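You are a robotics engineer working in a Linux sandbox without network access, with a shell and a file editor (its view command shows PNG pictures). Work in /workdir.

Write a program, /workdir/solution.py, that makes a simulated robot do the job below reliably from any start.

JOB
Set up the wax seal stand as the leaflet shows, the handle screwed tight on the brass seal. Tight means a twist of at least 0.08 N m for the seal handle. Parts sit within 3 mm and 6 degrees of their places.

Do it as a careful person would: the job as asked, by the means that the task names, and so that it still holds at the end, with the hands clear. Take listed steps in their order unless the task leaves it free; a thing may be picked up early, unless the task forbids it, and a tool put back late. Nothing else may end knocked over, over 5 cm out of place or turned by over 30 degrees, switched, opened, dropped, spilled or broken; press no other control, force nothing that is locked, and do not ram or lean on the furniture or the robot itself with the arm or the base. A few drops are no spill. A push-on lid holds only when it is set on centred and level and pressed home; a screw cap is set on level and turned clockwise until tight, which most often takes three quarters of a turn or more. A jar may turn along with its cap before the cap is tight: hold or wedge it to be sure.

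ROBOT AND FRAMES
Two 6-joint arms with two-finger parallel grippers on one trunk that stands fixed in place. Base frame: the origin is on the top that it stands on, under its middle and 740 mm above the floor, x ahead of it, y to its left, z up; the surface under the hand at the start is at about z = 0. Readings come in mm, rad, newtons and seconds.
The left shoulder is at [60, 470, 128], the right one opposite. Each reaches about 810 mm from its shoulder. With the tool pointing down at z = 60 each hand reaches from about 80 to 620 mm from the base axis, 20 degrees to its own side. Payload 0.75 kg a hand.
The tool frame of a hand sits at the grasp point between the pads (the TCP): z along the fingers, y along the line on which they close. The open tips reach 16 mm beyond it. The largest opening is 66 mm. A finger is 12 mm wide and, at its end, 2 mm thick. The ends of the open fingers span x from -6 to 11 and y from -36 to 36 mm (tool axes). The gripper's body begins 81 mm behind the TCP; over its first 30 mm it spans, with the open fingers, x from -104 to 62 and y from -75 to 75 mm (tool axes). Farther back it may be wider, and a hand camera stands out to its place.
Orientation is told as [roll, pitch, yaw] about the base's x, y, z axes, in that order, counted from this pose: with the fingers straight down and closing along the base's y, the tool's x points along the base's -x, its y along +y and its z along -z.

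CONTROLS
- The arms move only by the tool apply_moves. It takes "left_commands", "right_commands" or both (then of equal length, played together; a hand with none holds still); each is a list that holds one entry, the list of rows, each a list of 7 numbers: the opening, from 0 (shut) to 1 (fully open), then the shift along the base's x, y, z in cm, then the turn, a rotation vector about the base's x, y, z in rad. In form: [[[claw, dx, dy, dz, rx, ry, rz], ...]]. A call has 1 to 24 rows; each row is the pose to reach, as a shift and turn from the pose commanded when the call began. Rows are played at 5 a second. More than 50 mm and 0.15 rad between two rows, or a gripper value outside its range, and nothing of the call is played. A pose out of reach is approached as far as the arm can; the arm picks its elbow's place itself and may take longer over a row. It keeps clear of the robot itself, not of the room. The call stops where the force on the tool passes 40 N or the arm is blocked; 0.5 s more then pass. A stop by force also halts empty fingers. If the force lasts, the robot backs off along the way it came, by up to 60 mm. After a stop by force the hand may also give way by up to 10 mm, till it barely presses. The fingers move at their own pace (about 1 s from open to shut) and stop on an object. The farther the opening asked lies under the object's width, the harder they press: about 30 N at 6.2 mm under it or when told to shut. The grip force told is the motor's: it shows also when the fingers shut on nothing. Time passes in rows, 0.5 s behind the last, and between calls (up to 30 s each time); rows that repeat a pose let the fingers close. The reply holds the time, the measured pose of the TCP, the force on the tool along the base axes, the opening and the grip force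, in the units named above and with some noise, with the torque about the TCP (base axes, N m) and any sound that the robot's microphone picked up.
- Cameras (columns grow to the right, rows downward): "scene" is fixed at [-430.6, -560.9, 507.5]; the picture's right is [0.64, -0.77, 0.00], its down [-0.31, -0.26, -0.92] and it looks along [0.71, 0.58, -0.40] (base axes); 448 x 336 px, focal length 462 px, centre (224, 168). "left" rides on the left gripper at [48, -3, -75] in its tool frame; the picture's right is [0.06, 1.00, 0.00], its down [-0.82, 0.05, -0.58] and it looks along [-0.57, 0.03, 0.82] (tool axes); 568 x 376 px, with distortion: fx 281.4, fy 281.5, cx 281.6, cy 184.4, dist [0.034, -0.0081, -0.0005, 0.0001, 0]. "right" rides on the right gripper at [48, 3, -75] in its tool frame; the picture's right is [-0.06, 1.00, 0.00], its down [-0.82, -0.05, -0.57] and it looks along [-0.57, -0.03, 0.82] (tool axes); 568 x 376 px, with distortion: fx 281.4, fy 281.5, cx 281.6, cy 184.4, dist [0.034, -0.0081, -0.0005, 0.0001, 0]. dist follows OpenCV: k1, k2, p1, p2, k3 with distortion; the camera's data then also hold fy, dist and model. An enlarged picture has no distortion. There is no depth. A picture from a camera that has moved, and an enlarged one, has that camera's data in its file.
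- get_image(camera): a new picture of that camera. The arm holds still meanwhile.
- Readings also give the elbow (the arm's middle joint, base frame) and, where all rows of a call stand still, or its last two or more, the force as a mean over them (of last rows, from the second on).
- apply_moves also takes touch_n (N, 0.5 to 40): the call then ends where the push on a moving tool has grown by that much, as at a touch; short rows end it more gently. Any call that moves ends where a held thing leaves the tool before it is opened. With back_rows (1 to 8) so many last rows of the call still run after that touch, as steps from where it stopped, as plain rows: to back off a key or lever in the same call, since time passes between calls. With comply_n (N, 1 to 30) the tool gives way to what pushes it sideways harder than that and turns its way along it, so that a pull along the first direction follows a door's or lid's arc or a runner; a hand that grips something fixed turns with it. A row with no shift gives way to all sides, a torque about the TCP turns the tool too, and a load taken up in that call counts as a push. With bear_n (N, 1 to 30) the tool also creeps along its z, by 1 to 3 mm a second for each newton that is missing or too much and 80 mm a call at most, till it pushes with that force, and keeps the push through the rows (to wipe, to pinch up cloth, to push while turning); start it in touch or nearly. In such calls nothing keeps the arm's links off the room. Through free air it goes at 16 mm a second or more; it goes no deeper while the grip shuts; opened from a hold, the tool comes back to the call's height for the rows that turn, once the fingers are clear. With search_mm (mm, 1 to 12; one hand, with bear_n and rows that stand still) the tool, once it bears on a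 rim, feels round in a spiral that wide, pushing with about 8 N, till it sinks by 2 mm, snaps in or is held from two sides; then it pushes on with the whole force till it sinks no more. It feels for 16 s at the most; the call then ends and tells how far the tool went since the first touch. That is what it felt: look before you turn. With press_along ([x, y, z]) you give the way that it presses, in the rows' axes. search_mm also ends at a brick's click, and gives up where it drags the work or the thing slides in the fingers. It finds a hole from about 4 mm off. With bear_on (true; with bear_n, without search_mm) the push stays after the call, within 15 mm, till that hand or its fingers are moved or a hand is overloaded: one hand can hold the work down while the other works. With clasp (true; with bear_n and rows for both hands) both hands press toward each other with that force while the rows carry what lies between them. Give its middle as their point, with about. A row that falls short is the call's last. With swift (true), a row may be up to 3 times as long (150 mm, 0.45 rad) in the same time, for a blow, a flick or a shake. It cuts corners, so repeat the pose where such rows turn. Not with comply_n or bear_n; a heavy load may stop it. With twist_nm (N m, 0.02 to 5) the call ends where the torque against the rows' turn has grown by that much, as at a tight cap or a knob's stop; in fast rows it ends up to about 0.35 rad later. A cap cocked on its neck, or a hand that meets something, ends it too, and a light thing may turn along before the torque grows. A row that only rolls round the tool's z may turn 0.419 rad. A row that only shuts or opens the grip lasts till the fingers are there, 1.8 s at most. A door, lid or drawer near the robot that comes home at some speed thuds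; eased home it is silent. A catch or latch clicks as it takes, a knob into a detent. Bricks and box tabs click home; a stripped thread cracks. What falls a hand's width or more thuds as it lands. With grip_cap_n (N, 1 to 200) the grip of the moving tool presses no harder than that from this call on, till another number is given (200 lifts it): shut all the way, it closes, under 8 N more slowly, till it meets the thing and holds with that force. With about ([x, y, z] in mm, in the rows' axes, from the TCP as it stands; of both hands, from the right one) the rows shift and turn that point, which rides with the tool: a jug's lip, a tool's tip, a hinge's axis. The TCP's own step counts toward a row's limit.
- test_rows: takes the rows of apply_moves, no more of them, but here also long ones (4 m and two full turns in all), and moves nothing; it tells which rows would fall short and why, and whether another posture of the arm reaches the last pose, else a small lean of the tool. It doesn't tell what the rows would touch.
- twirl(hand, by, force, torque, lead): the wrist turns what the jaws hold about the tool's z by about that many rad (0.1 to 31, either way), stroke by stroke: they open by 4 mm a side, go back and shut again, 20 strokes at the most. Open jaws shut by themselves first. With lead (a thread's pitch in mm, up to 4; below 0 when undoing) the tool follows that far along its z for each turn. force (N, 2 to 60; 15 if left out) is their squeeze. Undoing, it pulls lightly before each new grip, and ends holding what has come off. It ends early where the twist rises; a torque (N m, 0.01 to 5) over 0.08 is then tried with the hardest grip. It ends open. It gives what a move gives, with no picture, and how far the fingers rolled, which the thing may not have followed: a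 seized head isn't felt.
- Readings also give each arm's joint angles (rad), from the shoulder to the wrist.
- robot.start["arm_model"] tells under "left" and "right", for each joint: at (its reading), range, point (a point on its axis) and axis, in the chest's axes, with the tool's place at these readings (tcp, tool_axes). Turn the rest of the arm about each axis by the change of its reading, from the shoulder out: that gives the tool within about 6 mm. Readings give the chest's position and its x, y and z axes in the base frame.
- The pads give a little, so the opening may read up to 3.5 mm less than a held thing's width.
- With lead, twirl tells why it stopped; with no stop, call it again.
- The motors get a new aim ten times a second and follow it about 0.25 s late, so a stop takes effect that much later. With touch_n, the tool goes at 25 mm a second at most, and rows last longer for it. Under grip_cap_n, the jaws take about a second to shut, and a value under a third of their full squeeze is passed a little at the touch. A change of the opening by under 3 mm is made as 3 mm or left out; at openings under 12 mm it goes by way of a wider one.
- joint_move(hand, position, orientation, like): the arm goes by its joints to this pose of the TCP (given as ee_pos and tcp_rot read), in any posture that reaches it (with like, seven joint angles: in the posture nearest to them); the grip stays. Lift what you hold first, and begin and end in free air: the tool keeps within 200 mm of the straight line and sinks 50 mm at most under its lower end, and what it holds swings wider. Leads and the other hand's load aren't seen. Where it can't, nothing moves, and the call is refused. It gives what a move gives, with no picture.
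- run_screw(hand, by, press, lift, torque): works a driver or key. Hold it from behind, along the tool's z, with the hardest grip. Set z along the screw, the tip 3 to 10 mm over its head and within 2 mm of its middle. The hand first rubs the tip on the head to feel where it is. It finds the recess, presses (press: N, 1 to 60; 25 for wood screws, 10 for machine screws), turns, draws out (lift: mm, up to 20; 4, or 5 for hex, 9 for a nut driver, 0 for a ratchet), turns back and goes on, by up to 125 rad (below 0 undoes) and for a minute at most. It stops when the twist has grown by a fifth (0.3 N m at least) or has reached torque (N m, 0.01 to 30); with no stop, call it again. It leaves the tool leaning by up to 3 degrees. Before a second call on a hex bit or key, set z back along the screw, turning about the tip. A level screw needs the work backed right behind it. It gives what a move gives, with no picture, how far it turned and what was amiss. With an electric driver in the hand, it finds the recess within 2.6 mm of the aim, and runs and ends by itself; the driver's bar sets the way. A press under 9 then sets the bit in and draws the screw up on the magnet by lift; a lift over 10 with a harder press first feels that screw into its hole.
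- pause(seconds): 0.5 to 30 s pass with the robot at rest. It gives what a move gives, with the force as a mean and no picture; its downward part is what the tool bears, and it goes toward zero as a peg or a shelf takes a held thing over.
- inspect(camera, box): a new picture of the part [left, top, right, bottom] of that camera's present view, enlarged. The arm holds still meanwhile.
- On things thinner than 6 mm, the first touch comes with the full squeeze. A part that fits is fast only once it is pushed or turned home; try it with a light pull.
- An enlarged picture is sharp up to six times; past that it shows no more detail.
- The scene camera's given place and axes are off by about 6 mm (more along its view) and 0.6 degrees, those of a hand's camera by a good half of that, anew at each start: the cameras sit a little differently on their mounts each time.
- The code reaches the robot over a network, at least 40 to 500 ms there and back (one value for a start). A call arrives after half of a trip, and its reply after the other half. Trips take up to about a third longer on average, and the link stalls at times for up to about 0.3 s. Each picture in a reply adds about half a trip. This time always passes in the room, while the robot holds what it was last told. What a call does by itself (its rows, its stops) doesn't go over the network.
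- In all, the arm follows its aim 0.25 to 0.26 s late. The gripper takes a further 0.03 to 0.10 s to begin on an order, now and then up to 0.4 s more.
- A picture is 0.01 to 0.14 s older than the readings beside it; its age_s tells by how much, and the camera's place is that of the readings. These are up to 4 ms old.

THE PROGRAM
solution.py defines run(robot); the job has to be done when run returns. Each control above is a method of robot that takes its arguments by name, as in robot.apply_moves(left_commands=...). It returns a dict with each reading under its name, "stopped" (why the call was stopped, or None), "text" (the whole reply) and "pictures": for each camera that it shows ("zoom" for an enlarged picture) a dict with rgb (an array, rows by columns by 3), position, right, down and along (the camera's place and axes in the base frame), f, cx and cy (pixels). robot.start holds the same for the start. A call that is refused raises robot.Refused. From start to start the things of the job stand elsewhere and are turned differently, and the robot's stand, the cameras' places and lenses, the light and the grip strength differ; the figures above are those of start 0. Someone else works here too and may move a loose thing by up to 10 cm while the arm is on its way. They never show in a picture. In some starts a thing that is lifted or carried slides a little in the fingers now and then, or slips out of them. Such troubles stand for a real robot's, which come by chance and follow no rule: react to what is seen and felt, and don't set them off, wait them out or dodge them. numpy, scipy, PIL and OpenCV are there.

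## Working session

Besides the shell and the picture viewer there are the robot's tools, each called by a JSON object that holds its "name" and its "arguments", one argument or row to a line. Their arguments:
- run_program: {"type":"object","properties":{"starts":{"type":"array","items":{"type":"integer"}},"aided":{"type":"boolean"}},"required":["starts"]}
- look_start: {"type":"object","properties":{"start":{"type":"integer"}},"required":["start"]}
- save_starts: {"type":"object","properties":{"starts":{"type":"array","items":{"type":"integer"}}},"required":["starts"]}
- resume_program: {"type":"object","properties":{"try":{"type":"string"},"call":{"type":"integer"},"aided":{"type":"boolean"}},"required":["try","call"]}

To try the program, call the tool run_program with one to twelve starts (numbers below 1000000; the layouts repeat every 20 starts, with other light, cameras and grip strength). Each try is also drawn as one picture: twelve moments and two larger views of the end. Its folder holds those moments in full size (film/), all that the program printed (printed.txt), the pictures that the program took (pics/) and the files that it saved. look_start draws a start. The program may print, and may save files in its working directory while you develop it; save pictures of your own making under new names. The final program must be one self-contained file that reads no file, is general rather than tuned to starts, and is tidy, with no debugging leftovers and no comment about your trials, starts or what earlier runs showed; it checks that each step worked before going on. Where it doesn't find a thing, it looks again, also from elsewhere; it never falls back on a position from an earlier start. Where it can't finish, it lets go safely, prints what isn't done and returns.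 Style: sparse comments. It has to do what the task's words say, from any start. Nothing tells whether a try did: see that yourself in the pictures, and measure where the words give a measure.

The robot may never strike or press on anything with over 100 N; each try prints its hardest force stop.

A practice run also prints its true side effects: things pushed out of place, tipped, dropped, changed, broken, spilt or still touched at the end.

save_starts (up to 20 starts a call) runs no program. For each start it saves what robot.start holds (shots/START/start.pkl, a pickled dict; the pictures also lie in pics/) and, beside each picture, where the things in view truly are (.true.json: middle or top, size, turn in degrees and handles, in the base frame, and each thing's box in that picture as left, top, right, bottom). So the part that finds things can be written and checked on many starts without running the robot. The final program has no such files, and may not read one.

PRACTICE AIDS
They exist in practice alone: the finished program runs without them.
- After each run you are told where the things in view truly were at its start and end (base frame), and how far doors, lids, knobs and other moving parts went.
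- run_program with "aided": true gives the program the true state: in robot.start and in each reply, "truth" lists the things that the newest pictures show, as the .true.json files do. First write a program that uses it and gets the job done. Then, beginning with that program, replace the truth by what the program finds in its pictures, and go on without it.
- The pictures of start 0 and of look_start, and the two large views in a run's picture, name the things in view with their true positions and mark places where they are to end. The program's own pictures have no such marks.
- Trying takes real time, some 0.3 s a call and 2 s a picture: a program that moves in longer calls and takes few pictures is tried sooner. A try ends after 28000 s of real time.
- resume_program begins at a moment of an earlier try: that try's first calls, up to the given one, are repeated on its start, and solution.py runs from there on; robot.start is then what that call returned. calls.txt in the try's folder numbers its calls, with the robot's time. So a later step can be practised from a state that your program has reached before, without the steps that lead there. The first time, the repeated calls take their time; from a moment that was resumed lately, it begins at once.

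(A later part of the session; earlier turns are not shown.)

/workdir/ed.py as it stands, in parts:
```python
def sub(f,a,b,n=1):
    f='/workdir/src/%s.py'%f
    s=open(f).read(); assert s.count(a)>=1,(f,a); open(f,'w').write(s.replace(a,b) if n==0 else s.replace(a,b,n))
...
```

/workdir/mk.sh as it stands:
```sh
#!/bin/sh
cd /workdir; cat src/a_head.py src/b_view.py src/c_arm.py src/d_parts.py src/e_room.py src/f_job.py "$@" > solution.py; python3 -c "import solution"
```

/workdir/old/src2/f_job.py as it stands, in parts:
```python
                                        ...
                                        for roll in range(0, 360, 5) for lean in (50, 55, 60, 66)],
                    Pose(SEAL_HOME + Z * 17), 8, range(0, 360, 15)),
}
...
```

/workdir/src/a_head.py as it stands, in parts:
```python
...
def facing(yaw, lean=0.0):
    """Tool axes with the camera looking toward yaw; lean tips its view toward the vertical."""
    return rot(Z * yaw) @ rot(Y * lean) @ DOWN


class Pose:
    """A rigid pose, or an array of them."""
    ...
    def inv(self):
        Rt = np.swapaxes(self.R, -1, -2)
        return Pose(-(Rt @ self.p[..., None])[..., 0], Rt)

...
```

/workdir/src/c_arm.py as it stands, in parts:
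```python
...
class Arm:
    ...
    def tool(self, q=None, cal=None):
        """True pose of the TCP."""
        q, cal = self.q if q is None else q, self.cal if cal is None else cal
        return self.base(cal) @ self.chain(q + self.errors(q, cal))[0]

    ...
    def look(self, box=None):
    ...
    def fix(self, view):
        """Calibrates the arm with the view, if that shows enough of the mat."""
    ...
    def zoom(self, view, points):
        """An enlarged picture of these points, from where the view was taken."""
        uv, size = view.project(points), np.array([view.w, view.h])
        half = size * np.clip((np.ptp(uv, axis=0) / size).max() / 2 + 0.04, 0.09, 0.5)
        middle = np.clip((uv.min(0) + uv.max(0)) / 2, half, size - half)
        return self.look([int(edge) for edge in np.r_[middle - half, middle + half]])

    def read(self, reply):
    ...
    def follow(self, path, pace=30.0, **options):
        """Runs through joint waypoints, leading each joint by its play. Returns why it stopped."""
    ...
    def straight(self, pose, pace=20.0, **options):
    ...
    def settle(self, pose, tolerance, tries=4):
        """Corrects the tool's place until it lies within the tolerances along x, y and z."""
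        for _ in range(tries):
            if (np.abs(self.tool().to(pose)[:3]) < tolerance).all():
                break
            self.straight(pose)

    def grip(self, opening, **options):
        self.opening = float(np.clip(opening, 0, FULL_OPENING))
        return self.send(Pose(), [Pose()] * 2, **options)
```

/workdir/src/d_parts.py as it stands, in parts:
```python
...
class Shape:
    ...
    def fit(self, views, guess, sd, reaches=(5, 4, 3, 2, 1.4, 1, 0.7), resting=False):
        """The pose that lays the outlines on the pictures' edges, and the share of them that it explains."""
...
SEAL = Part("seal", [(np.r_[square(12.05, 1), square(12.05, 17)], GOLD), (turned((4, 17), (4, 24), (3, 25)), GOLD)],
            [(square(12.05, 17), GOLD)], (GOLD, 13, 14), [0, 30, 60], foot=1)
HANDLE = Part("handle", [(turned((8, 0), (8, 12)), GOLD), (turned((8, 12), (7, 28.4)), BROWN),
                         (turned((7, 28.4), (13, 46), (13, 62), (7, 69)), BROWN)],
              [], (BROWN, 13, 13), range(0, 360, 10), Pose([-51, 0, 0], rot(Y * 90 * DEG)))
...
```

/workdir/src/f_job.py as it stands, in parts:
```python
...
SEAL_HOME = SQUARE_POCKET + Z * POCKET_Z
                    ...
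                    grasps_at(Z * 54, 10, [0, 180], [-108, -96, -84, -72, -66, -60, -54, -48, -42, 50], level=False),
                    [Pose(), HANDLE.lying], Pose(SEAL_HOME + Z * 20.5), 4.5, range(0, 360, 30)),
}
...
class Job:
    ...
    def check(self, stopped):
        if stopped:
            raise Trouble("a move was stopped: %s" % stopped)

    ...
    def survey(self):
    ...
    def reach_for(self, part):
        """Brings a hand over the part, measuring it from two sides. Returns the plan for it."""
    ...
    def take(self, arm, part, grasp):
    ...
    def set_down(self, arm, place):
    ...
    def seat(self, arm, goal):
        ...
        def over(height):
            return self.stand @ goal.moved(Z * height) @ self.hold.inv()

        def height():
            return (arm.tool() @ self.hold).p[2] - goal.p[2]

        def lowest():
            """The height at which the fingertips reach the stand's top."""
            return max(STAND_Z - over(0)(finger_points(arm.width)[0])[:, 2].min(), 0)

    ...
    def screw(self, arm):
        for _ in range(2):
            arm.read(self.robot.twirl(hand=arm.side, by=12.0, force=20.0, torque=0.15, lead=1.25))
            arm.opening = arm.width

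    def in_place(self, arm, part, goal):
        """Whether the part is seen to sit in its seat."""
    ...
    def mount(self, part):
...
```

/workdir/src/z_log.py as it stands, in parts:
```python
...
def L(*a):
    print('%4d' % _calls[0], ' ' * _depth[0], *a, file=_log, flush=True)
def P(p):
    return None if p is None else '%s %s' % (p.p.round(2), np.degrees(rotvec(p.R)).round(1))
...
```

```bash
cd /workdir && sed -n 260,460p src/f_job.py; cat src/z_log.py src/dev_twist.py; cat lg.sh dp.py off.py ed.py
```

```text
            if spare is None:
                places = self.spare_places(part)
                q_end, spare = (np.array(column) for column in
                                zip(*[self.efforts(arm, part, places, fitting.grasps) for arm in self.arms]))
            onward = (spare[..., :count] + fitting.costs[:count] + end.min(1, keepdims=True)).min((0, 2))
            end = spare + onward[:, None] + 6
        if best[1] is None:
            raise Trouble("no grasp was found for the %s" % part.name)
        return best[1]

    # Taking parts

    def reach_for(self, part):
        """Brings a hand over the part, measuring it from two sides. Returns the plan for it."""
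        for _ in range(5):
            if part not in self.places:
                self.search(part)
            plan = arm, grasp, _, _ = self.plan(part)
            if arm.opening < FULL_OPENING:
                self.check(arm.grip(FULL_OPENING))
            sight = (self.places[part] @ grasp).R @ -X
            middle = self.places[part](part.middle[None])[0]
            aside = self.aim(arm, middle, 190, np.arctan2(sight[1], sight[0]) / DEG + 70, 30)
            if aside and self.notice(aside):
                continue
            self.travel(arm, arm.solve(backed(self.places[part] @ grasp, 45))[0])
            near = arm.fix(arm.look())
            if self.notice(near):
                continue
            if part.follow([near], self.places[part])[1] < 0.35:
                self.search(part, self.places[part].p)
                continue
            views = [near, arm.zoom(near, self.places[part](part.points))] + [aside] * bool(aside and near.fixed)
            self.places[part] = part.follow(views, self.places[part])[0]
            return plan
        raise Trouble("the %s could not be measured" % part.name)

    def take(self, arm, part, grasp):
        width, pose = FITTINGS[part].width, self.places[part] @ grasp
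        self.check(arm.grip(width + 9))
        for distance in (22, 9, 3, 0):
            self.check(arm.straight(backed(pose, distance), 10))
        arm.settle(pose, [1.2, 1.2, 0.8])
        self.hold = arm.tool().inv() @ self.places[part]
        self.hold.p[1] -= self.hold(grasp.p[None])[0, 1]
        arm.grip(0)
        if not -5 < arm.width - width < 2.5:
            raise Trouble("the %s was not gripped" % part.name)
        self.held, self.carrier = part, arm
        self.check(arm.straight(arm.tool().moved(Z * 14), 6))
        self.check_hold(arm, True)

    def check_hold(self, arm, first=False):
        """Measures how the part lies in the fingers, and the stand if that is near."""
        part = self.held
        view = arm.fix(arm.look())
        inside = [v.within(v.tool) for v in (view, arm.zoom(view, (view.tool @ self.hold)(part.points)))]
        slack = np.array([1.5, 0.5, 1.5, 0.03, 0.1, 0.05])
        hold, share = part.fit(inside, self.hold, slack * (1 if first else 0.15), (3, 2, 1.4, 1, 0.7, 0.5))
        for sd, reaches, gain in ((slack, (3, 2, 1.4, 1, 0.7, 0.5), 0.08),
                                  (slack * [5, 2, 5, 2, 3, 2], (9, 7, 5, 4, 3, 2, 1.4, 1, 0.7, 0.5), 0.15)):
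            slid = part.fit(inside, self.hold, sd, reaches) if share < 0.6 else (hold, 0)
            if slid[1] > share + gain:
                hold, share = slid
        if share < 0.2:
            raise Trouble("the %s is not seen in the hand" % part.name)
        self.hold = hold
        if norm(view.tool.p - self.stand.p) < 160:
            for shape, pose in [(part, view.tool @ hold)] + [(seated, self.places[seated]) for seated in self.seated]:
                for points, _ in shape.pieces:
                    view.cover(pose(points), 3)
            stand, share = STAND_TOP.fit([view], self.stand, [1, 1, 0.2, 0.001, 0.001, 0.01], (2, 1.4, 1, 0.7))
            self.stand = stand if share > 0.3 else self.stand

    def let_go(self, arm):
        part = self.held
        self.places[part] = arm.tool() @ self.hold
        self.held = None
        arm.grip(FITTINGS[part].width + 9)
        self.withdraw(arm)

    def withdraw(self, arm):
        for distance in (12, 30):
            self.check(arm.straight(backed(arm.tool(), distance), 8))

    def set_down(self, arm, place):
        self.travel(arm, arm.solve(place.moved(Z * 25) @ self.hold.inv())[0])
        self.check_hold(arm)
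        for above in (12, 5, 1, -1.5):
            self.check(arm.straight(place.moved(Z * above) @ self.hold.inv(), 6))
        part = self.held
        self.let_go(arm)
        self.places[part] = place

    # Seating parts

    def seat(self, arm, goal):
        part, goal = self.held, self.stand.inv() @ goal
        entry = FITTINGS[part].entry

        def over(height):
            return self.stand @ goal.moved(Z * height) @ self.hold.inv()

        def height():
            return (arm.tool() @ self.hold).p[2] - goal.p[2]

        def lowest():
            """The height at which the fingertips reach the stand's top."""
            return max(STAND_Z - over(0)(finger_points(arm.width)[0])[:, 2].min(), 0)

        self.travel(arm, arm.solve(over(entry + 22))[0])
        self.check_hold(arm)
        for attempt in range(6):
            for above in (12, 6, 3) if attempt == 0 else (3,):
                self.check(arm.straight(over(entry + above), 8))
            self.check_hold(arm)
            arm.straight(over(entry + 1.5))
            arm.settle(over(entry + 1), [0.4, 0.4, 1])
            self.check(arm.straight(over(entry - 4), 2))
            self.check_hold(arm)
            if height() < entry - 2 + 0.1 * lowest():
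                break
            self.check(arm.straight(over(entry + 6), 8))
        else:
            raise Trouble("the %s did not go in" % part.name)
        if height() > lowest():
            self.check(arm.straight(over(lowest() - 0.5), 2))
        if part is HANDLE:
            self.screw(arm)
        self.let_go(arm)

    def screw(self, arm):
        for _ in range(2):
            arm.read(self.robot.twirl(hand=arm.side, by=12.0, force=20.0, torque=0.15, lead=1.25))
            arm.opening = arm.width

    def in_place(self, arm, part, goal):
        """Whether the part is seen to sit in its seat."""
        view = arm.fix(arm.look())
        views = [view, arm.zoom(view, goal(part.points))]
        seated = part.fit(views, goal, [0.5, 0.5, 0.5, 0.01, 0.01, 0.02], (2, 1.4, 1, 0.7))
        others = [part.fit(views, guess, [4, 4, 4, 0.15, 0.15, 0.1]) for guess in (goal, goal.moved(Z * FITTINGS[part].entry))]
        other = max(others, key=lambda fit: fit[1])
        self.places[part], share = other if other[1] > seated[1] + 0.08 else seated
        miss = goal.to(self.places[part])
        return share > 0.2 and norm(miss[:3]) < 2.5 and norm(miss[3:5]) < 4 * DEG

    # The job

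    def recover(self, part):
        """Brings the hands into a known, empty state after a step went wrong."""
        arm = self.carrier
        if self.held:
            arm.grip(0)
            if arm.width > FITTINGS[part].width - 6:
                places = self.spare_places(part)
                effort = self.efforts(arm, part, places, Pose.stack([self.hold.inv()]))[1][:, 0]
                self.check(arm.straight(arm.tool().moved(Z * 15), 8))
                return self.set_down(arm, places[np.argmin(effort + norm(places.p - arm.tool().p) / 100)])
            self.held = None
            self.check(arm.straight(arm.tool().moved(Z * 25), 8))
            arm.grip(FULL_OPENING)
            return self.search(part, arm.tool().p)
        for arm in self.arms:
            if arm.opening < FULL_OPENING:
                arm.grip(FITTINGS[part].width + 9)
                self.withdraw(arm)

    def mount(self, part):
        failed = False
        for _ in range(12):
            try:
                if failed:
                    self.recover(part)
                    failed = False
                arm, grasp, place, final = self.reach_for(part)
                self.take(arm, part, grasp)
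                if not final:
                    self.set_down(arm, place)
                    continue
                self.seat(arm, place)
                if self.in_place(arm, part, place):
                    return self.seated.append(part)
            except (Trouble, self.robot.Refused):
                failed = True
        raise Trouble("the %s could not be put in its place" % part.name)

    def run(self):
        self.survey()
        for part in PARTS:
            self.mount(part)
        for arm in self.arms:
            self.park(arm)


def run(robot):
    Job(robot).run()


import sys, pickle, traceback, time as _time
_log = open('log.txt', 'w'); _views = []; _calls = [0]; _job = [None]; _depth = [0]
np.set_printoptions(suppress=True, linewidth=200, precision=2)
def L(*a):
    print('%4d' % _calls[0], ' ' * _depth[0], *a, file=_log, flush=True)
def P(p):
    return None if p is None else '%s %s' % (p.p.round(2), np.degrees(rotvec(p.R)).round(1))
def wrap(cls, name, before=None, after=None):
    f = getattr(cls, name)
    def g(*a, **k):
        if before: L(name, before(*a, **k))
        _depth[0] += 1
        try: r = f(*a, **k)
        except Trouble as e:
            L(name, 'TROUBLE', e); raise
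        finally: _depth[0] -= 1
        if after:
            t = after(r, *a, **k)
            if t is not None: L(name, '->', t)
        return r
    setattr(cls, name, g)
def _keep(v, a, box=None):
    _views.append(v); v.side = a.side; v.call = _calls[0]; v.held = _job[0].held and _job[0].held.name; v.hold = _job[0].hold
wrap(Arm, 'look', None, _keep)
_look = Arm.look
def _look2(a, box=None):
    q = a.q.copy(); t = a.tool(); v = _look(a, box)
    if np.abs(q - a.q).max() > .001: L('   crept', np.degrees(a.q - q), t.to(a.tool())[:3])
    return v
Arm.look = _look2
_fix = Arm.fix
def _fix2(a, v):
    t = a.tool(); r = _fix(a, v)
    if v.fixed and norm(t.p - a.tool().p) > .7: L('   refix', t.to(a.tool()) * [1, 1, 1, 57, 57, 57], 'resid', a.fixes[-1][1].to(v.cam) * [1, 1, 1, 57, 57, 57], 'sd', np.sqrt(np.diag(a.fixes[-1][2]))[:3])
    return r
Arm.fix = _fix2
_follow0 = Arm.follow
def _follow1(a, path, *x, **k):
    q = a.q.copy(); lag = a.lag.copy(); r = _follow0(a, path, *x, **k)
    if VERB: L('      q', a.q, 'want', np.degrees(path[-1] - q), 'err', np.degrees(a.q - path[-1]), 'lag0', np.degrees(lag), 'play', np.degrees(a.play))
    return r
Arm.follow = _follow1
VERB = 0
wrap(Arm, 'fix', None, lambda r, a, v: None if v.fixed else 'NOT FIXED')
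wrap(Arm, 'straight', None, lambda r, a, pose, *x, **k: 'err %s F %s %s' % (pose.to(a.tool())[:3], a.force, r or ''))
wrap(Arm, 'grip', None, lambda r, a, o, **k: '%s %.1f' % (o, a.width))
wrap(Arm, 'find_fingers', None, lambda r, a, v: '%s %s base %s grey %s' % (r, a.cal[12:15], a.cal[18:21], a.grey))
wrap(Part, 'find', None, lambda r, p, v: '%s %s %.2f' % (p.name, P(r[0]), r[1]) if r[1] > .3 else None)
_fit = Part.follow
def _follow(p, views, guess, sd=LOOSE, *a, **k):
    r = _fit(p, views, guess, sd, *a, **k)
    if sd is not LOOSE or (len(views) > 1 and not a): L('follow', p.name, len(views), P(r[0]), 'moved', guess.to(r[0]) * [1, 1, 1, 57, 57, 57], '%.2f' % r[1])
    return r
Part.follow = _follow
def _part(j, a):
    return '%s part %s stand %s' % (j.held.name, P(a.tool() @ j.hold), P(j.stand))
wrap(Job, 'check_hold', None, lambda r, j, a, *x, **k: _part(j, a))
wrap(Job, 'plan', None, lambda r, j, p, *a, **k: r and '%s %s grasp %s lean %.0f goal %s %s' % (p.name, r[0].side, P(j.places[p] @ r[1]), np.degrees(angle((j.places[p] @ r[1]).R[:, 2], -Z)), P(r[2]), r[3]))
wrap(Job, 'in_place', None, lambda r, j, a, p, g: '%s %s miss %s' % (r, p.name, g.to(j.places[p]) * [1, 1, 1, 57, 57, 57]))
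_f2 = Shape.fit
def _fit2(p, views, guess, sd, *a, **k):
    r = _f2(p, views, guess, sd, *a, **k)
    if isinstance(p, Part) and sys._getframe(1).f_code.co_name in ('check_hold', 'in_place', 'screw'): L('   fit', p.name, 'moved', guess.to(r[0]) * [1, 1, 1, 57, 57, 57], '%.2f' % r[1])
    return r
Shape.fit = _fit2
wrap(Job, 'notice', None, lambda r, j, v: r or None)
for _n in 'survey search reach_for take seat let_go screw relay recover verify set_down'.split():
    if hasattr(Job, _n): wrap(Job, _n, lambda j, *a, **k: ' '.join(getattr(x, 'name', getattr(x, 'side', '')) for x in a))
class _Spy:
    def __init__(s, r): s._r = r; s.start = r.start; s.Refused = r.Refused
    def __getattr__(s, n):
        def f(**k):
            _calls[0] += 1
            r = getattr(s._r, n)(**k)
            extra = {a: b for a, b in k.items() if 'commands' not in a and a not in ('camera', 'box')}
            if r.get('stopped') or extra or 'ound' in r.get('text', ''): L('CALL', n, extra, r.get('stopped'), '|', ' '.join(l for l in r['text'].splitlines() if not l.startswith(('left_', 'right_', 'chest', 'time_s', 'left joints', 'right joints')))[:700])
            return r
        return f
def run(robot):
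    job = _job[0] = Job(_Spy(robot)); t0 = _time.process_time()
    try: job.run()
    except Exception as e:
        traceback.print_exc(file=_log); print('EXC', repr(e))
    L('end cpu %.0f' % (_time.process_time() - t0), {p.name: P(q) for p, q in job.places.items()})
    pickle.dump(dict(arms=[(a.cal, a.q, a.width) for a in job.arms], start={k: v for k, v in robot.start.items() if k != 'pictures'} | dict(pictures={s: robot.start['pictures'][s] for s in ('left', 'right')}), places={p.name: (q.p, q.R) for p, q in job.places.items()}, seated=[p.name for p in job.seated], held=job.held and job.held.name), open('state.pkl', 'wb'))
    pickle.dump([dict(new=True, rgb=v.rgb.astype('u1'), K=v.K, dist=v.dist, p=v.cam.p, R=v.cam.R, tool=(v.tool.p, v.tool.R), width=v.width, grey=v.grey, side=v.side, call=v.call, held=v.held, hold=v.hold and (v.hold.p, v.hold.R), fixed=v.fixed) for v in _views], open('views.pkl', 'wb'))


def _screw(self, arm):
    def roll(turn, step, **o):
        t = arm.chain(arm.q)[0]; n = int(abs(turn) / step) + 1
        return arm.send(Pose(), [Pose(R=rot(t.R[:, 2] * turn * k / n)) for k in range(1, n + 1)], **o)
    total = 0; done = False
    for stroke in range(14):
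        for k in range(4):
            if arm.q[5] > 2.3: break
            q = arm.q[5]; s = roll(.6, .15, twist_nm=.15); total += arm.q[5] - q
            L('TW', '%.2f' % total, arm.tool().p, arm.reply[arm.side + '_torque'][2], arm.force, s or '')
            if s: done = True; break
        if done: break
        arm.grip(35)
        roll(-.2 - arm.q[5], .4)
        arm.grip(0)
    for k in range(8):
        q = arm.q[5]; s = roll(.02, .1); total += arm.q[5] - q
        L('TX', '%.3f' % total, arm.tool().p, arm.reply[arm.side + '_torque'][2], arm.force, s or '')
        if abs(arm.reply[arm.side + '_torque'][2]) > .3: break
Job.screw = _screw
def _run(self):
    self.survey()
    self.mount(SEAL)
    for _ in range(3):
        arm, grasp, place, final = self.reach_for(HANDLE)
        self.take(arm, HANDLE, grasp)
        if final: return self.seat(arm, place)
        self.set_down(arm, place)
Job.run = _run
#!/bin/sh
# usage: lg.sh run from to [grep -v pattern]
awk -v a=${2:-0} -v b=${3:-99999} '$1+0>=a && $1+0<=b && $1 ~ /^[0-9]+$/' /workdir/runs/$1/log.txt | grep -Ev "${4:-straight|  fit |refix|grip ->|NOT FIXED}" | sed 's/  */ /g; s/\[ /[/g; s/ stand \[.*//' | cut -c1-${5:-170}
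from dv import *
exec(open('src/d_parts.py').read()+open('src/e_room.py').read())
NAMES={'tea light':TEA_LIGHT,'wax stove':STOVE,'melting spoon':SPOON,'brass seal':SEAL,'seal handle':HANDLE}
def mk2(e):
    v=mk(e); tool=Pose(*e['tool'])
    for pc in finger_points(e['width'],FINGER[:6]): v.cover(tool(pc),int(4*v.f/90))
    return v
def crop(view,shape,pose,size=200,half=None):
    uv=view.project(pose(shape.points)); c=(uv.min(0)+uv.max(0))/2; h=half or np.ptp(uv,axis=0).max()*.7+8; k=size/2/h
    M=np.array([[k,0,size/2-k*c[0]],[0,k,size/2-k*c[1]]]); im=cv2.warpAffine(view.rgb[...,::-1].astype('u1'),M,(size,size),flags=cv2.INTER_CUBIC)
    for u in view.project(pose(shape.outline(view,pose,120)[0])): cv2.circle(im,tuple((M@[*u,1]).round().astype(int)),1,(0,255,0),-1)
    return im
def views(run,pred=lambda e:True):
    out=[]
    for e in pickle.load(open('runs/%s/views.pkl'%run,'rb')):
        if pred(e):
            v=mk(e); v.tool=Pose(*e['tool']); v.grey=e['grey']; v.e=e; v.call=e['call']; v.hold=e['hold'] and Pose(*e['hold'])
            for pc in finger_points(e['width'],FINGER[:6]): v.cover(v.tool(pc),int(v.f/90))
            out.append(v)
    return out
def bgr(v):
    im=v.rgb[...,::-1].astype('u1').copy(); cv2.putText(im,str(v.call),(5,20),0,.7,(255,0,255),2); return im
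def P(p): return '%s %s'%(p.p.round(1),np.degrees(rotvec(p.R)).round(0))
import sys,pickle,time,numpy as np
exec(''.join(open('src/%s.py'%n).read() for n in 'a_head b_view c_arm d_parts e_room f_job'.split()))
np.set_printoptions(suppress=True,linewidth=200,precision=2)
BY={p.name:p for p in PARTS}
def load(run):
    st=pickle.load(open('runs/%s/state.pkl'%run,'rb'))
    class R: pass
    r=R(); r.start=st['start']; j=Job(r)
    for a,(c,q,w) in zip(j.arms,st['arms']): a.cal,a.q,a.width=c,q,w
    j.places={BY[n]:Pose(*p) for n,p in st['places'].items()}; j.seated=[BY[n] for n in st['seated']]
    return j
def why(j,arm,qs,blocks,width=66):
    balls=hand_balls(width); out=[]
    for q in qs:
        P=arm.tool(q)(balls[:,:3]); fo,ha=arm_balls(arm,q)
        d=np.array([b.distance(P)-balls[:,3] for b in blocks]); i,k=np.unravel_index(d.argmin(),d.shape)
        d2=np.array([b.distance(fo)-45 for b in blocks]); i2=d2.min(1).argmin()
        o=j.other(arm); th=np.concatenate(arm_balls(o,o.q)); el=arm.chain(q)[2][2]
        print(q,arm.tool(q).p.round(),'hand %.0f blk %s ball %s | fore %.0f %s | elbow %.0f | other %.0f'%(d.min(),blocks[i].pose.p.round(),balls[k],d2.min(),blocks[i2].pose.p.round(),55-arm.sign*(el[1]-arm.points[1,1]),norm(np.r_[fo,ha][:,None]-th).min()-100))
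def sub(f,a,b,n=1):
    f='/workdir/src/%s.py'%f
    s=open(f).read(); assert s.count(a)>=1,(f,a); open(f,'w').write(s.replace(a,b) if n==0 else s.replace(a,b,n))
def cut(f,a,b,new):
    f='/workdir/src/%s.py'%f
    s=open(f).read(); i=s.index(a); k=s.index(b,i); open(f,'w').write(s[:i]+new+s[k:])
```

```bash
cd /workdir && ls runs | tail -12; ls runs/018_*/ ; for d in runs/018_*; do echo $d; grep -E "TW|TX|CALL" $d/log.txt | sed 's/  */ /g' | cut -c1-150 | grep -v CALL | head -60; done
```

```text
013_start2
013_start9
014_start2
014_start9
015_start29
015_start9
016_start2
016_start9
017_start2
017_start9
018_start2
018_start9
runs/018_start2/:
calls.txt
film
film.png
log.txt
pics
printed.txt
solution.py
state.pkl
views.pkl

runs/018_start9/:
calls.txt
film
film.png
log.txt
pics
printed.txt
solution.py
state.pkl
views.pkl
runs/018_start2
 155 TW 0.60 [ 0.89 -67.47 101.21] -0.01 [ 3.3 6.5 15.2] 
 156 TW 1.20 [ 0.59 -67.67 100.91] 0.03 [ 1.8 2.6 13. ] 
 157 TW 1.80 [ -0.01 -67.67 100.82] 0.02 [-0.6 -2.3 11.1] 
 161 TW 2.39 [ -3.18 -68.57 94.76] 0.05 [-1.9 -4.2 1.1] 
 162 TW 2.99 [ -4.55 -67.5 94.65] 0.13 [ -4.6 -11.8 -0.8] 
 163 TW 3.60 [ -3.34 -67.24 94.7 ] 0.05 [ -3.3 -10.1 -0.9] 
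 164 TW 4.20 [ -2.76 -67.06 94.43] 0.05 [-2.2 -5.6 -0.4] 
 168 TW 4.80 [ -3.67 -68.17 94.77] 0.05 [-3.7 -9.6 0. ] 
 169 TW 5.40 [ -5.35 -67.21 94.27] 0.03 [ -4.4 -10.1 -0.9] 
 170 TW 6.00 [ -4.84 -66.23 94.15] 0.05 [-3.5 -7. -0.8] 
 171 TW 6.60 [ -3.15 -66.46 94.13] 0.13 [-2.6 -5. -0.3] 
 175 TW 7.20 [ -3.82 -68.22 95.02] 0.06 [ -4.8 -13.2 0.3] 
 176 TW 7.80 [ -4.9 -67.55 94. ] 0.03 [-3.5 -6.1 0.3] 
 177 TW 8.40 [ -4.47 -65.98 94.27] 0.04 [-2.1 -0.5 -0.3] 
 178 TW 9.00 [ -2.59 -66.59 94.66] 0.06 [ -3.5 -11.3 -0.4] 
 182 TW 9.60 [ -2.54 -68.05 94.6 ] 0.06 [ -4.9 -12.8 0.4] 
 183 TW 10.20 [ -4.13 -67.17 94.43] 0.06 [ -5.1 -13.8 0.1] 
 184 TW 10.80 [ -4.7 -65.89 94.4 ] 0.06 [-2.4 -1.8 0. ] 
 185 TW 11.40 [ -2.32 -66.51 95.08] 0.14 [ -3.8 -11. 0. ] 
 189 TW 12.00 [ -6.23 -66.88 96.05] 0.07 [ -6.6 -12.5 -0.4] 
 190 TW 12.60 [ -5.42 -67. 95.45] 0.02 [ -4.3 -10.1 -0.1] 
 191 TW 13.19 [ -4.51 -65.82 95.62] 0.1 [-3.6 -9.7 0.5] 
 192 TW 13.80 [ -3.22 -66.02 95.33] 0.04 [-3.7 -6.6 -0.2] 
 196 TW 14.38 [ -6.02 -66.71 95.63] 0.14 [-6.2 -9.9 0.2] 
 197 TW 14.98 [ -5.91 -66.73 95.31] 0.09 [-4.9 -9.7 0.2] 
 198 TW 15.58 [ -5.2 -65.44 95.7 ] 0.09 [ -5.1 -10.2 0.6] 
 199 TW 16.18 [ -2.71 -65.94 96.4 ] 0.05 [-3.2 -8.1 -0.7] 
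 203 TW 16.78 [ -6.61 -66.5 96.08] 0.14 [ -6.4 -10.1 0.6] 
 204 TW 17.37 [ -6.98 -64.3 96.96] 0.13 [-6.1 -9.3 -0.4] 
 205 TW 17.97 [ -5.99 -64.81 96.56] 0.11 [-4. -9.9 0.5] 
 206 TW 18.57 [ -2.33 -66.19 97.18] 0.14 [ -3.8 -10.9 -0.7] 
 210 TW 19.16 [ -6.02 -66.74 96.59] 0.08 [-5.3 -8.1 1.5] 
 211 TW 19.76 [ -7.58 -64.45 97.39] 0.04 [-2.3 2.7 3.5] 
 212 TW 20.35 [ -6.27 -63.56 97.44] 0.17 [ -5.6 -10. -0.4] 
 213 TW 20.96 [ -2.11 -64.23 98.03] 0.11 [-0.8 -0.6 2.7] 
 217 TW 21.55 [ -4.81 -66.44 95.48] 0.03 [-3.3 -3.2 0. ] 
 218 TW 22.15 [ -5.81 -67.34 95.02] 0.03 [ -6.2 -12.7 0.1] 
 219 TW 22.76 [ -3.8 -67.77 95.59] -0.01 [ -4. -10. -0.1] 
 220 TW 23.36 [ -1.7 -68.09 95.35] 0.04 [ -5.4 -16.4 -0.2] 
 224 TW 23.95 [ -0.07 -68.84 95.78] -0.01 [-1.8 -9.1 0.4] 
 225 TW 24.55 [ 0.34 -68.67 95.84] 0.04 [ -2.9 -11.4 0. ] 
 226 TW 25.15 [ -0.14 -69.11 96.1 ] 0.02 [ -3.1 -12.7 -1.5] 
 227 TW 25.75 [ 0.07 -68.54 95.57] 0.03 [ -1.6 -12. -1. ] 
 231 TW 26.34 [ 0.31 -68.87 96.14] 0.05 [ -5. -18.2 -2.4] 
 232 TW 26.94 [ 0.53 -68.89 95.92] 0.08 [ -3.1 -18.5 -2.8] 
 233 TW 27.54 [ 0.65 -69.01 96.02] 0.0 [ -3.6 -14.6 -1.8] 
 234 TW 28.14 [ 0.56 -68.74 95.87] 0.07 [ -3.1 -12.6 -0.8] 
 238 TW 28.74 [ 0.54 -68.71 95.5 ] 0.06 [ -4. -18.7 -2.3] 
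 239 TW 29.34 [ 0.75 -68.62 95.5 ] 0.09 [ -2.4 -15. -1.8] 
 240 TW 29.94 [ 0.17 -68.94 95.69] 0.04 [ -3. -13.1 -1.4] 
 241 TW 30.54 [ -0.11 -69.08 95.84] 0.08 [ -2.9 -13. -0.9] 
 245 TW 31.13 [ 0.36 -68.4 96.1 ] 0.04 [ -3.5 -15.8 -0.9] 
 246 TW 31.73 [ 0.88 -68.31 95.99] 0.09 [ -2.8 -15.6 -2. ] 
 247 TW 32.33 [ 0.29 -68.33 95.97] 0.09 [ -2.7 -14.8 -0.8] 
 248 TW 32.94 [ 0.71 -68.15 95.95] 0.08 [ -3.1 -15.5 -2. ] 
 252 TX 32.948 [ -0.99 -68.14 96.29] 0.1 [ -4.8 -21. -3.2] 
 253 TX 32.968 [ -0.79 -68.25 96.18] -0.05 [-0.4 -0.6 2.6] 
 254 TX 32.986 [ -1.19 -68.15 96.08] 0.08 [ -4.6 -21.1 -2.8] 
 255 TX 33.005 [ -0.8 -68.15 95.97] -0.04 [0.1 1.4 3.1] 
 256 TX 33.025 [ -0.4 -68.26 95.86] -0.02 [-0.6 -2.4 1.7] 
runs/018_start9
 136 TW 0.59 [ 0.46 -67.62 101.45] 0.06 [ 0.8 1.3 10.4] 
 137 TW 1.19 [ 0.76 -67.73 101.34] -0.01 [ 1.6 5.7 13. ] 
 138 TW 1.80 [ 0.66 -67.94 101.23] 0.04 [-0.6 -1.7 7.4] 
 139 TW 2.40 [ 0.36 -67.85 101.02] 0.01 [0.4 1.5 7.8] 
 143 TW 3.00 [ -2.38 -69.4 96.41] -0.01 [-3.6 -8.7 -0.6] 
 144 TW 3.59 [ -3.18 -68.71 96.52] 0.04 [-3.8 -9.5 0.4] 
 145 TW 4.20 [ -2.09 -68.56 96.57] -0.01 [-4. -7.6 -0.5] 
 146 TW 4.81 [ -1.32 -68.98 96.66] 0.03 [-1.8 -3.4 1.4] 
 150 TW 5.40 [ -4.3 -69.74 95.88] 0.08 [ -6.4 -10.7 0.3] 
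 151 TW 6.01 [ -2.92 -69.8 94.85] 0.08 [ -4.3 -12.7 0. ] 
 152 TW 6.61 [ -1.92 -70.11 94.83] 0.02 [-2.9 -7.1 0.3] 
 153 TW 7.22 [ -1.76 -70.97 94.69] 0.02 [ -3.4 -12.2 0.7] 
 157 TW 7.82 [ -4.54 -69.41 96.08] 0.03 [ -5.5 -12. 0.1] 
 158 TW 8.42 [ -4.93 -68.08 96.13] 0.05 [ -4.9 -10.4 0. ] 
 159 TW 9.02 [ -3.46 -68.49 96.02] 0.03 [ -5.9 -11. -0.1] 
 160 TW 9.62 [ -2.69 -69.51 96.12] 0.06 [ -4. -10.2 0.3] 
 164 TW 10.21 [ -5.05 -69.26 96.07] 0.03 [-6.1 -9.4 -0.9] 
 165 TW 10.81 [ -5.26 -68.9 95.66] -0.04 [-4.6 -9.5 0.1] 
 166 TW 11.42 [ -3.66 -68.05 95.83] -0.01 [-1.3 -0.5 1.3] 
 167 TW 12.02 [ -2.17 -69.19 95.68] 0.11 [-3.4 -9. -0.1] 
 171 TW 12.61 [ -6.13 -69.14 95.76] 0.01 [ -6.9 -11.7 -0.2] 
 172 TW 13.22 [ -5.43 -68.38 95.44] 0.09 [-4. -7.4 0.9] 
 173 TW 13.82 [ -3.92 -67.41 95.61] 0.06 [-2.9 -7.6 1.2] 
 174 TW 14.43 [ -1.84 -68.54 95.68] 0.09 [-1.5 -6.4 0.8] 
 178 TW 15.02 [ -5.08 -69. 96.21] 0.0 [-4.3 -8.9 -0.1] 
 179 TW 15.62 [ -5.68 -68.33 95.91] 0.05 [-5.2 -9.6 -0.7] 
 180 TW 16.23 [ -3.57 -67.69 95.86] 0.06 [-2.7 -6. -0.4] 
 181 TW 16.83 [ -1.59 -69.02 96.32] 0.07 [-1.4 -5.1 -0.1] 
 185 TW 17.42 [ -5.32 -69.99 96.05] 0.01 [ -6. -14.1 -0.2] 
 186 TW 18.02 [ -5.62 -68.71 95.28] 0.04 [-5. -8.8 0. ] 
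 187 TW 18.62 [ -3.9 -68.07 95.5 ] 0.07 [-3.1 -9.4 0.1] 
 188 TW 19.23 [ -0.92 -69.01 96.96] 0.1 [ -3.7 -13.2 -1.1] 
 192 TW 19.82 [ -3.93 -70.07 95.88] 0.05 [-3.3 -6.8 0.1] 
 193 TW 20.42 [ -4.63 -69.78 96.01] -0.03 [-4. -7.5 0.5] 
 194 TW 21.02 [ -3.82 -69.52 95.78] 0.07 [ -5.7 -15.4 0.7] 
 195 TW 21.62 [ -2.23 -70.86 95.55] 0.04 [ -3.2 -16.1 0.4] 
 199 TW 22.22 [ -0.63 -71.3 95.39] 0.01 [-1.6 -8. 0.3] 
 200 TW 22.82 [ -1.13 -71.14 95.28] 0.04 [ -3.2 -16. -2.7] 
 201 TW 23.43 [ -0.72 -71.31 95.52] 0.06 [ -3.6 -16.1 -2.3] 
 202 TW 24.03 [ -1.02 -71.55 96.39] -0.03 [ -4.2 -15.2 -1.8] 
 206 TW 24.63 [ -0.9 -71.31 95.92] -0.01 [-1. -5.3 0.3] 
 207 TW 25.23 [ -1.09 -71.16 95.89] 0.09 [ -3.4 -13.8 -2.4] 
 208 TW 25.83 [ -0.69 -71. 96.14] 0.01 [ -1.5 -10.3 -0.2] 
 209 TW 26.43 [ -0.58 -71.05 96.09] -0.05 [-1.3 -8. 0.7] 
 213 TW 27.03 [ -0.86 -70.7 96.24] -0.01 [-1.1 -7.7 -0.4] 
 214 TW 27.63 [ -0.65 -71.15 96.1 ] 0.01 [ -2.1 -15.4 -1.5] 
 215 TW 28.23 [ -0.44 -70.8 96.25] 0.08 [ -3. -14.1 -1.2] 
 216 TW 28.83 [ -0.74 -71.24 95.82] 0.03 [ -3.4 -15.7 -2.6] 
 220 TW 29.42 [ -0.81 -71.46 95.79] 0.06 [ -4.2 -18.6 -1.9] 
 221 TW 30.02 [ -0.6 -71.6 96.25] 0.13 [ -4. -16.3 -2.2] 
 222 TW 30.63 [ -0.69 -71.44 96.23] 0.1 [ -3.9 -17.5 -2.3] 
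 223 TW 31.23 [ -0.68 -71.48 96. ] 0.06 [ -3.6 -15.5 -1.6] 
 227 TW 31.82 [ -1.24 -71.23 96.24] 0.06 [ -2.4 -10.5 -0.4] 
 228 TW 32.42 [ -0.33 -71.36 95.81] -0.04 [-1.9 -8.8 0.2] 
 229 TW 33.02 [ -0.62 -71.12 95.86] 0.07 [ -3.6 -17.4 -2.1] 
 230 TW 33.62 [ -0.6 -70.94 95.56] 0.09 [ -3.6 -17.8 -2.7] 
 234 TX 33.636 [ -1.65 -70.56 96.33] 0.07 [ -4.8 -17.1 -2.1] 
 235 TX 33.656 [ -1.15 -70.57 96.42] 0.02 [ -2.7 -14. -1.6] 
 236 TX 33.677 [ -1.05 -70.68 96.5 ] -0.01 [-1. -5.9 0.4] 
 237 TX 33.693 [ -1.35 -70.96 96.43] 0.12 [ -3.3 -15.3 -1. ] 
```

View /workdir/runs/018_start2/film.png

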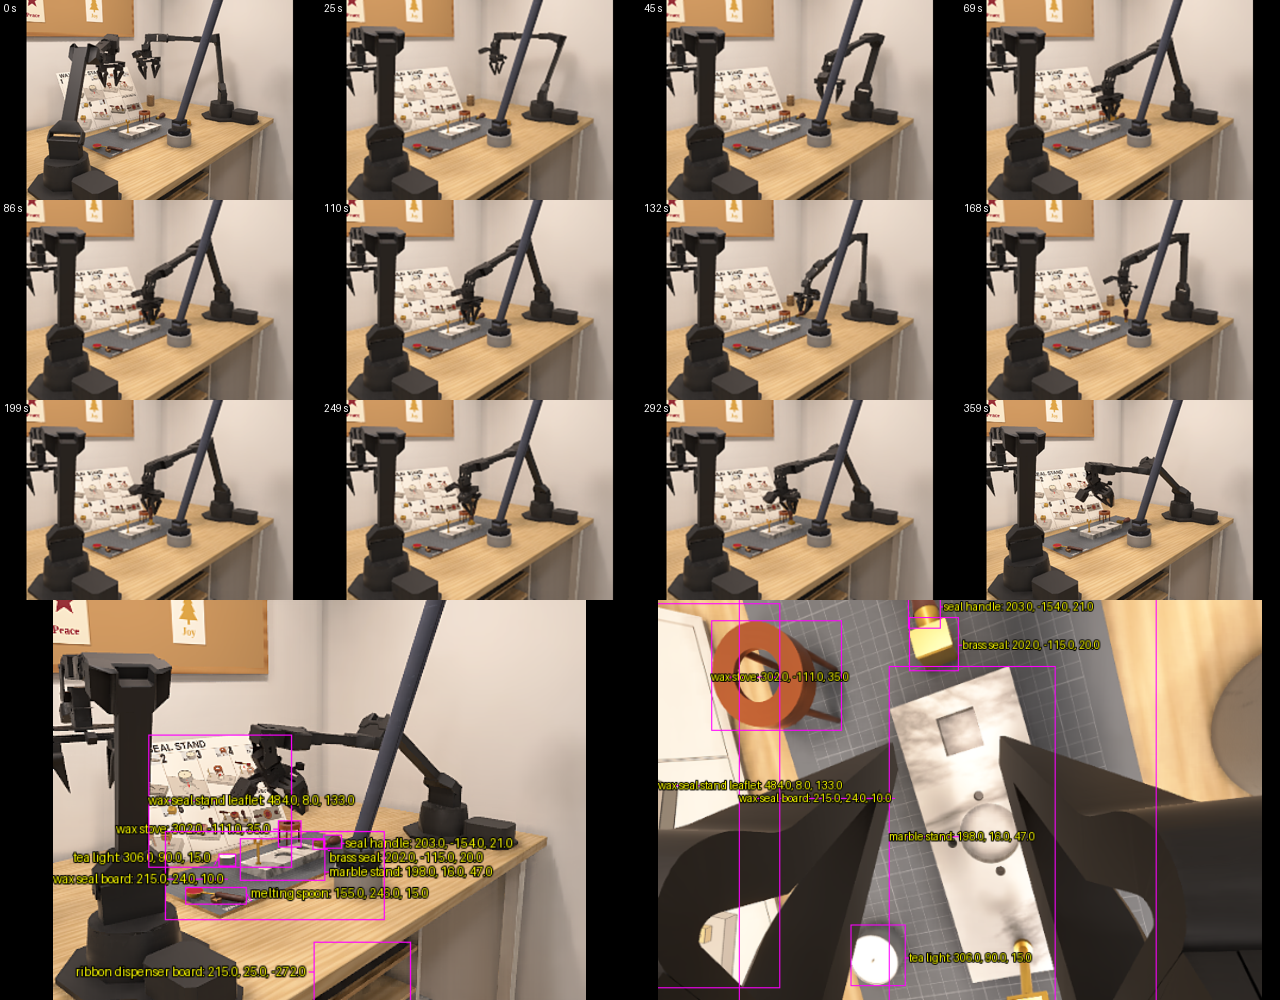

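```bash
cd /workdir && for d in runs/017_*; do echo $d; grep -E "CALL|screw|in_place" $d/log.txt | sed 's/  */ /g' | cut -c1-420 | tail -12; done; cat runs/018_start2/calls.txt | sed -n 145,162p | cut -c1-200
```

```text
runs/017_start2
 79 in_place -> True tea light miss [-0.04 0.79 0.1 -0.02 0.08 0.06]
 125 in_place -> True stove miss [-0.25 -0.43 -0.17 0.08 0.34 -0.29]
 175 in_place -> True spoon miss [ 0.06 -0.58 0.61 -0.16 0.57 -0.02]
 215 in_place -> True seal miss [-0.06 -0.21 -0.04 0.08 0. -0.15]
 301 screw right
 302 CALL twirl {'hand': 'right', 'by': 12.0, 'force': 20.0, 'torque': 0.15, 'lead': 1.25} None | fingers rolled: 8.046 strokes: 9
 303 CALL twirl {'hand': 'right', 'by': 12.0, 'force': 20.0, 'torque': 0.15, 'lead': 1.25} None | fingers rolled: 5.236 strokes: 6
 337 in_place -> True handle miss [-0.04 -0.01 -0.57 -0.02 0.08 -0.09]
runs/017_start9
 115 in_place -> True stove miss [-0.04 0.18 -0.32 -0.22 0.21 0.27]
 131 CALL apply_moves {} stopped in row 6 (left hand): the held thing left the tool; the commanded pose is now the measured one | stopped in row 6 (left hand): the held thing left the tool; the commanded pose is now the measured one
 174 in_place -> True spoon miss [-0.15 -0.02 0.14 -0.04 -0.11 0.31]
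 211 in_place -> True seal miss [ 0.32 0.09 -0.35 0. 0.04 0.19]
 284 screw right
 285 CALL twirl {'hand': 'right', 'by': 12.0, 'force': 20.0, 'torque': 0.15, 'lead': 1.25} None | fingers rolled: 4.957 strokes: 4
 286 CALL twirl {'hand': 'right', 'by': 12.0, 'force': 20.0, 'torque': 0.15, 'lead': 1.25} None | fingers rolled: 0.035 strokes: 2
 320 in_place -> False handle miss [-0.59 0.09 0.09 -0.04 0.72 -0.01]
 378 screw right
 379 CALL twirl {'hand': 'right', 'by': 12.0, 'force': 20.0, 'torque': 0.15, 'lead': 1.25} None | fingers rolled: 6.301 strokes: 4
 380 CALL twirl {'hand': 'right', 'by': 12.0, 'force': 20.0, 'torque': 0.15, 'lead': 1.25} the arm has no room for the strokes | fingers rolled: 0.559 strokes: 3 stopped: the arm has no room for the strokes
 414 in_place -> False handle miss [-0.84 3.96 -5.49 7.32 2.94 -0.25]
145 183.5 s apply_moves
146 184.5 s apply_moves
147 185.5 s apply_moves
148 185.6 s get_image
149 185.8 s inspect
150 187.2 s apply_moves
151 188.8 s apply_moves
152 188.9 s get_image
153 189.1 s inspect
154 190.7 s apply_moves
155 192.3 s apply_moves
156 193.9 s apply_moves
157 195.5 s apply_moves
158 196.7 s apply_moves
159 198.6 s apply_moves
160 199.8 s apply_moves
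161 202.3 s apply_moves
162 203.9 s apply_moves
```

```bash
cd /workdir && sed -n 300,304p runs/017_start2/calls.txt; sed -n 284,287p runs/017_start9/calls.txt; python3 - <<'E'
from ed import *
sub('f_job','Pose(SEAL_HOME + Z * 20.5), 4.5,','Pose(SEAL_HOME + Z * 17), 8,')
sub('f_job','''        if height() > lowest():
            self.check(arm.straight(over(lowest() - 0.5), 2))
        if part is HANDLE:
            self.screw(arm)
''','''        if part is HANDLE:
            self.screw(arm)
        elif height() > lowest():
            self.check(arm.straight(over(lowest() - 0.5), 2))
''')
E
cat > src/dev_twist.py <<'E'


def _screw(self, arm):
    def st(tag): L(tag, P(arm.tool()), 'q5 %.2f w %.1f' % (arm.q[5], arm.width), arm.force, 't', arm.reply['time_s'])
    handle = arm.tool() @ self.hold
    total = 0
    for k in range(12):
        st('PRE')
        r = self.robot.twirl(hand=arm.side, by=2.0 if k == 0 else 5.0, force=15.0, torque=0.12, lead=1.25)
        arm.read(r); arm.opening = arm.width; arm.lag = np.zeros(6); total += r['fingers rolled']
        st('POST %.1f' % total)
        arm.grip(40)
        view = arm.fix(arm.look())
        views = [view, arm.zoom(view, handle(HANDLE.points))]
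        handle, share = HANDLE.fit(views, handle, [2, 2, 2, .03, .03, .01], (3, 2, 1.4, 1, .7, .5))
        L('HANDLE', P(handle), share)
        if r['stopped'] and 'room' not in r['stopped']: break
        q = arm.q.copy(); q[5] = 0; arm.follow([q])
        st('BACK')
        arm.fix(arm.look())
        R = arm.tool().R; goal = Pose(handle(np.array([[0, 0, 56.]]))[0], facing(np.arctan2(-R[1, 0], -R[0, 0])))
        arm.straight(goal); arm.settle(goal, [.4, .4, 1])
    self.hold = arm.tool().inv() @ handle
Job.screw = _screw
def _run(self):
    self.survey()
    self.mount(SEAL)
    for _ in range(3):
        arm, grasp, place, final = self.reach_for(HANDLE)
        self.take(arm, HANDLE, grasp)
        if final: 
            self.seat(arm, place)
            self.in_place(arm, HANDLE, place)
            return
        self.set_down(arm, place)
Job.run = _run
E
./mk.sh src/z_log.py src/dev_twist.py
```

```text
300 392.0 s inspect
301 393.3 s apply_moves
302 457.6 s twirl
303 523.3 s twirl
304 524.9 s apply_moves
284 405.4 s apply_moves
285 469.4 s twirl
286 532.3 s twirl
287 534.0 s apply_moves
```

{"name": "run_program", "arguments": {
  "starts": [2,9]
}}

```text
start 2: the program ran to its end; ended at 479 s after 203 calls; force stops 0; side effects: none; picture: runs/019_start2/film.png
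truly, at the start (base frame, mm): tea light middle [306.0, 90.0, 15.0], turned 148.0 degrees; wax stove middle [301.0, -110.0, 35.0], turned 121.0 degrees; melting spoon middle [155.0, 246.0, 15.0], turned 25.0 degrees; brass seal middle [107.0, -220.0, 21.0], turned 28.0 degrees; seal handle middle [276.0, -206.0, 20.0], turned 94.0 degrees; wax seal stand leaflet middle [484.0, 8.0, 133.0], turned -94.0 degrees; marble stand middle [195.0, 25.0, 47.0], turned -90.0 degrees; wax seal board middle [215.0, 25.0, 10.0], turned -90.0 degrees; jute twine middle [530.0, -405.0, 37.0], turned 90.0 degrees
truly, at the end (base frame, mm): tea light middle [306.0, 90.0, 15.0], turned 148.0 degrees; wax stove middle [301.0, -110.0, 35.0], turned 121.0 degrees; melting spoon middle [155.0, 246.0, 15.0], turned 25.0 degrees; brass seal middle [195.0, -43.0, 36.0], turned 2.0 degrees; seal handle middle [195.0, -43.0, 75.0], turned 134.0 degrees; marble stand middle [195.0, 25.0, 47.0], turned -90.0 degrees; wax seal board middle [215.0, 25.0, 10.0], turned -90.0 degrees; wax seal stand leaflet middle [484.0, 8.0, 133.0], turned -94.0 degrees; ribbon dispenser board middle [215.0, 25.0, -272.0], turned -90.0 degrees

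start 9: the program ran to its end; ended at 569 s after 239 calls; force stops 0; side effects: seal handle is still touched; picture: runs/019_start9/film.png
truly, at the start (base frame, mm): tea light middle [290.0, 191.0, 15.0], turned 78.0 degrees; wax stove middle [331.0, -54.0, 35.0], turned -1.0 degrees; melting spoon middle [170.0, 168.0, 15.0], turned -77.0 degrees; brass seal middle [192.0, -243.0, 21.0], turned 115.0 degrees; seal handle middle [264.0, -268.0, 20.0], turned 0.0 degrees; marble stand middle [195.0, -25.0, 47.0], turned -90.0 degrees; wax seal stand leaflet middle [499.0, 14.0, 133.0], turned -85.0 degrees; wax seal board middle [215.0, -25.0, 10.0], turned -90.0 degrees; jute twine middle [530.0, -455.0, 37.0], turned 90.0 degrees
truly, at the end (base frame, mm): tea light middle [290.0, 191.0, 15.0], turned 78.0 degrees; wax stove middle [331.0, -54.0, 35.0], turned -1.0 degrees; melting spoon middle [170.0, 169.0, 15.0], turned -77.0 degrees; brass seal middle [195.0, -93.0, 36.0], turned 91.0 degrees; seal handle middle [195.0, -93.0, 75.0], turned -40.0 degrees; marble stand middle [195.0, -25.0, 47.0], turned -90.0 degrees; wax seal board middle [215.0, -25.0, 10.0], turned -90.0 degrees; envelope pack middle [520.0, 465.0, 10.0], turned -83.0 degrees; wax seal stand leaflet middle [499.0, 14.0, 133.0], turned -85.0 degrees
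```

```bash
cd /workdir && for d in runs/019_*; do echo $d; awk '/screw right|screw left/{f=1} f' $d/log.txt | grep -Ev "straight|grip ->|  fit" | sed 's/  */ /g; s/{.hand[^}]*}//' | cut -c1-260; done
```

```text
runs/019_start2
runs/019_start9
```

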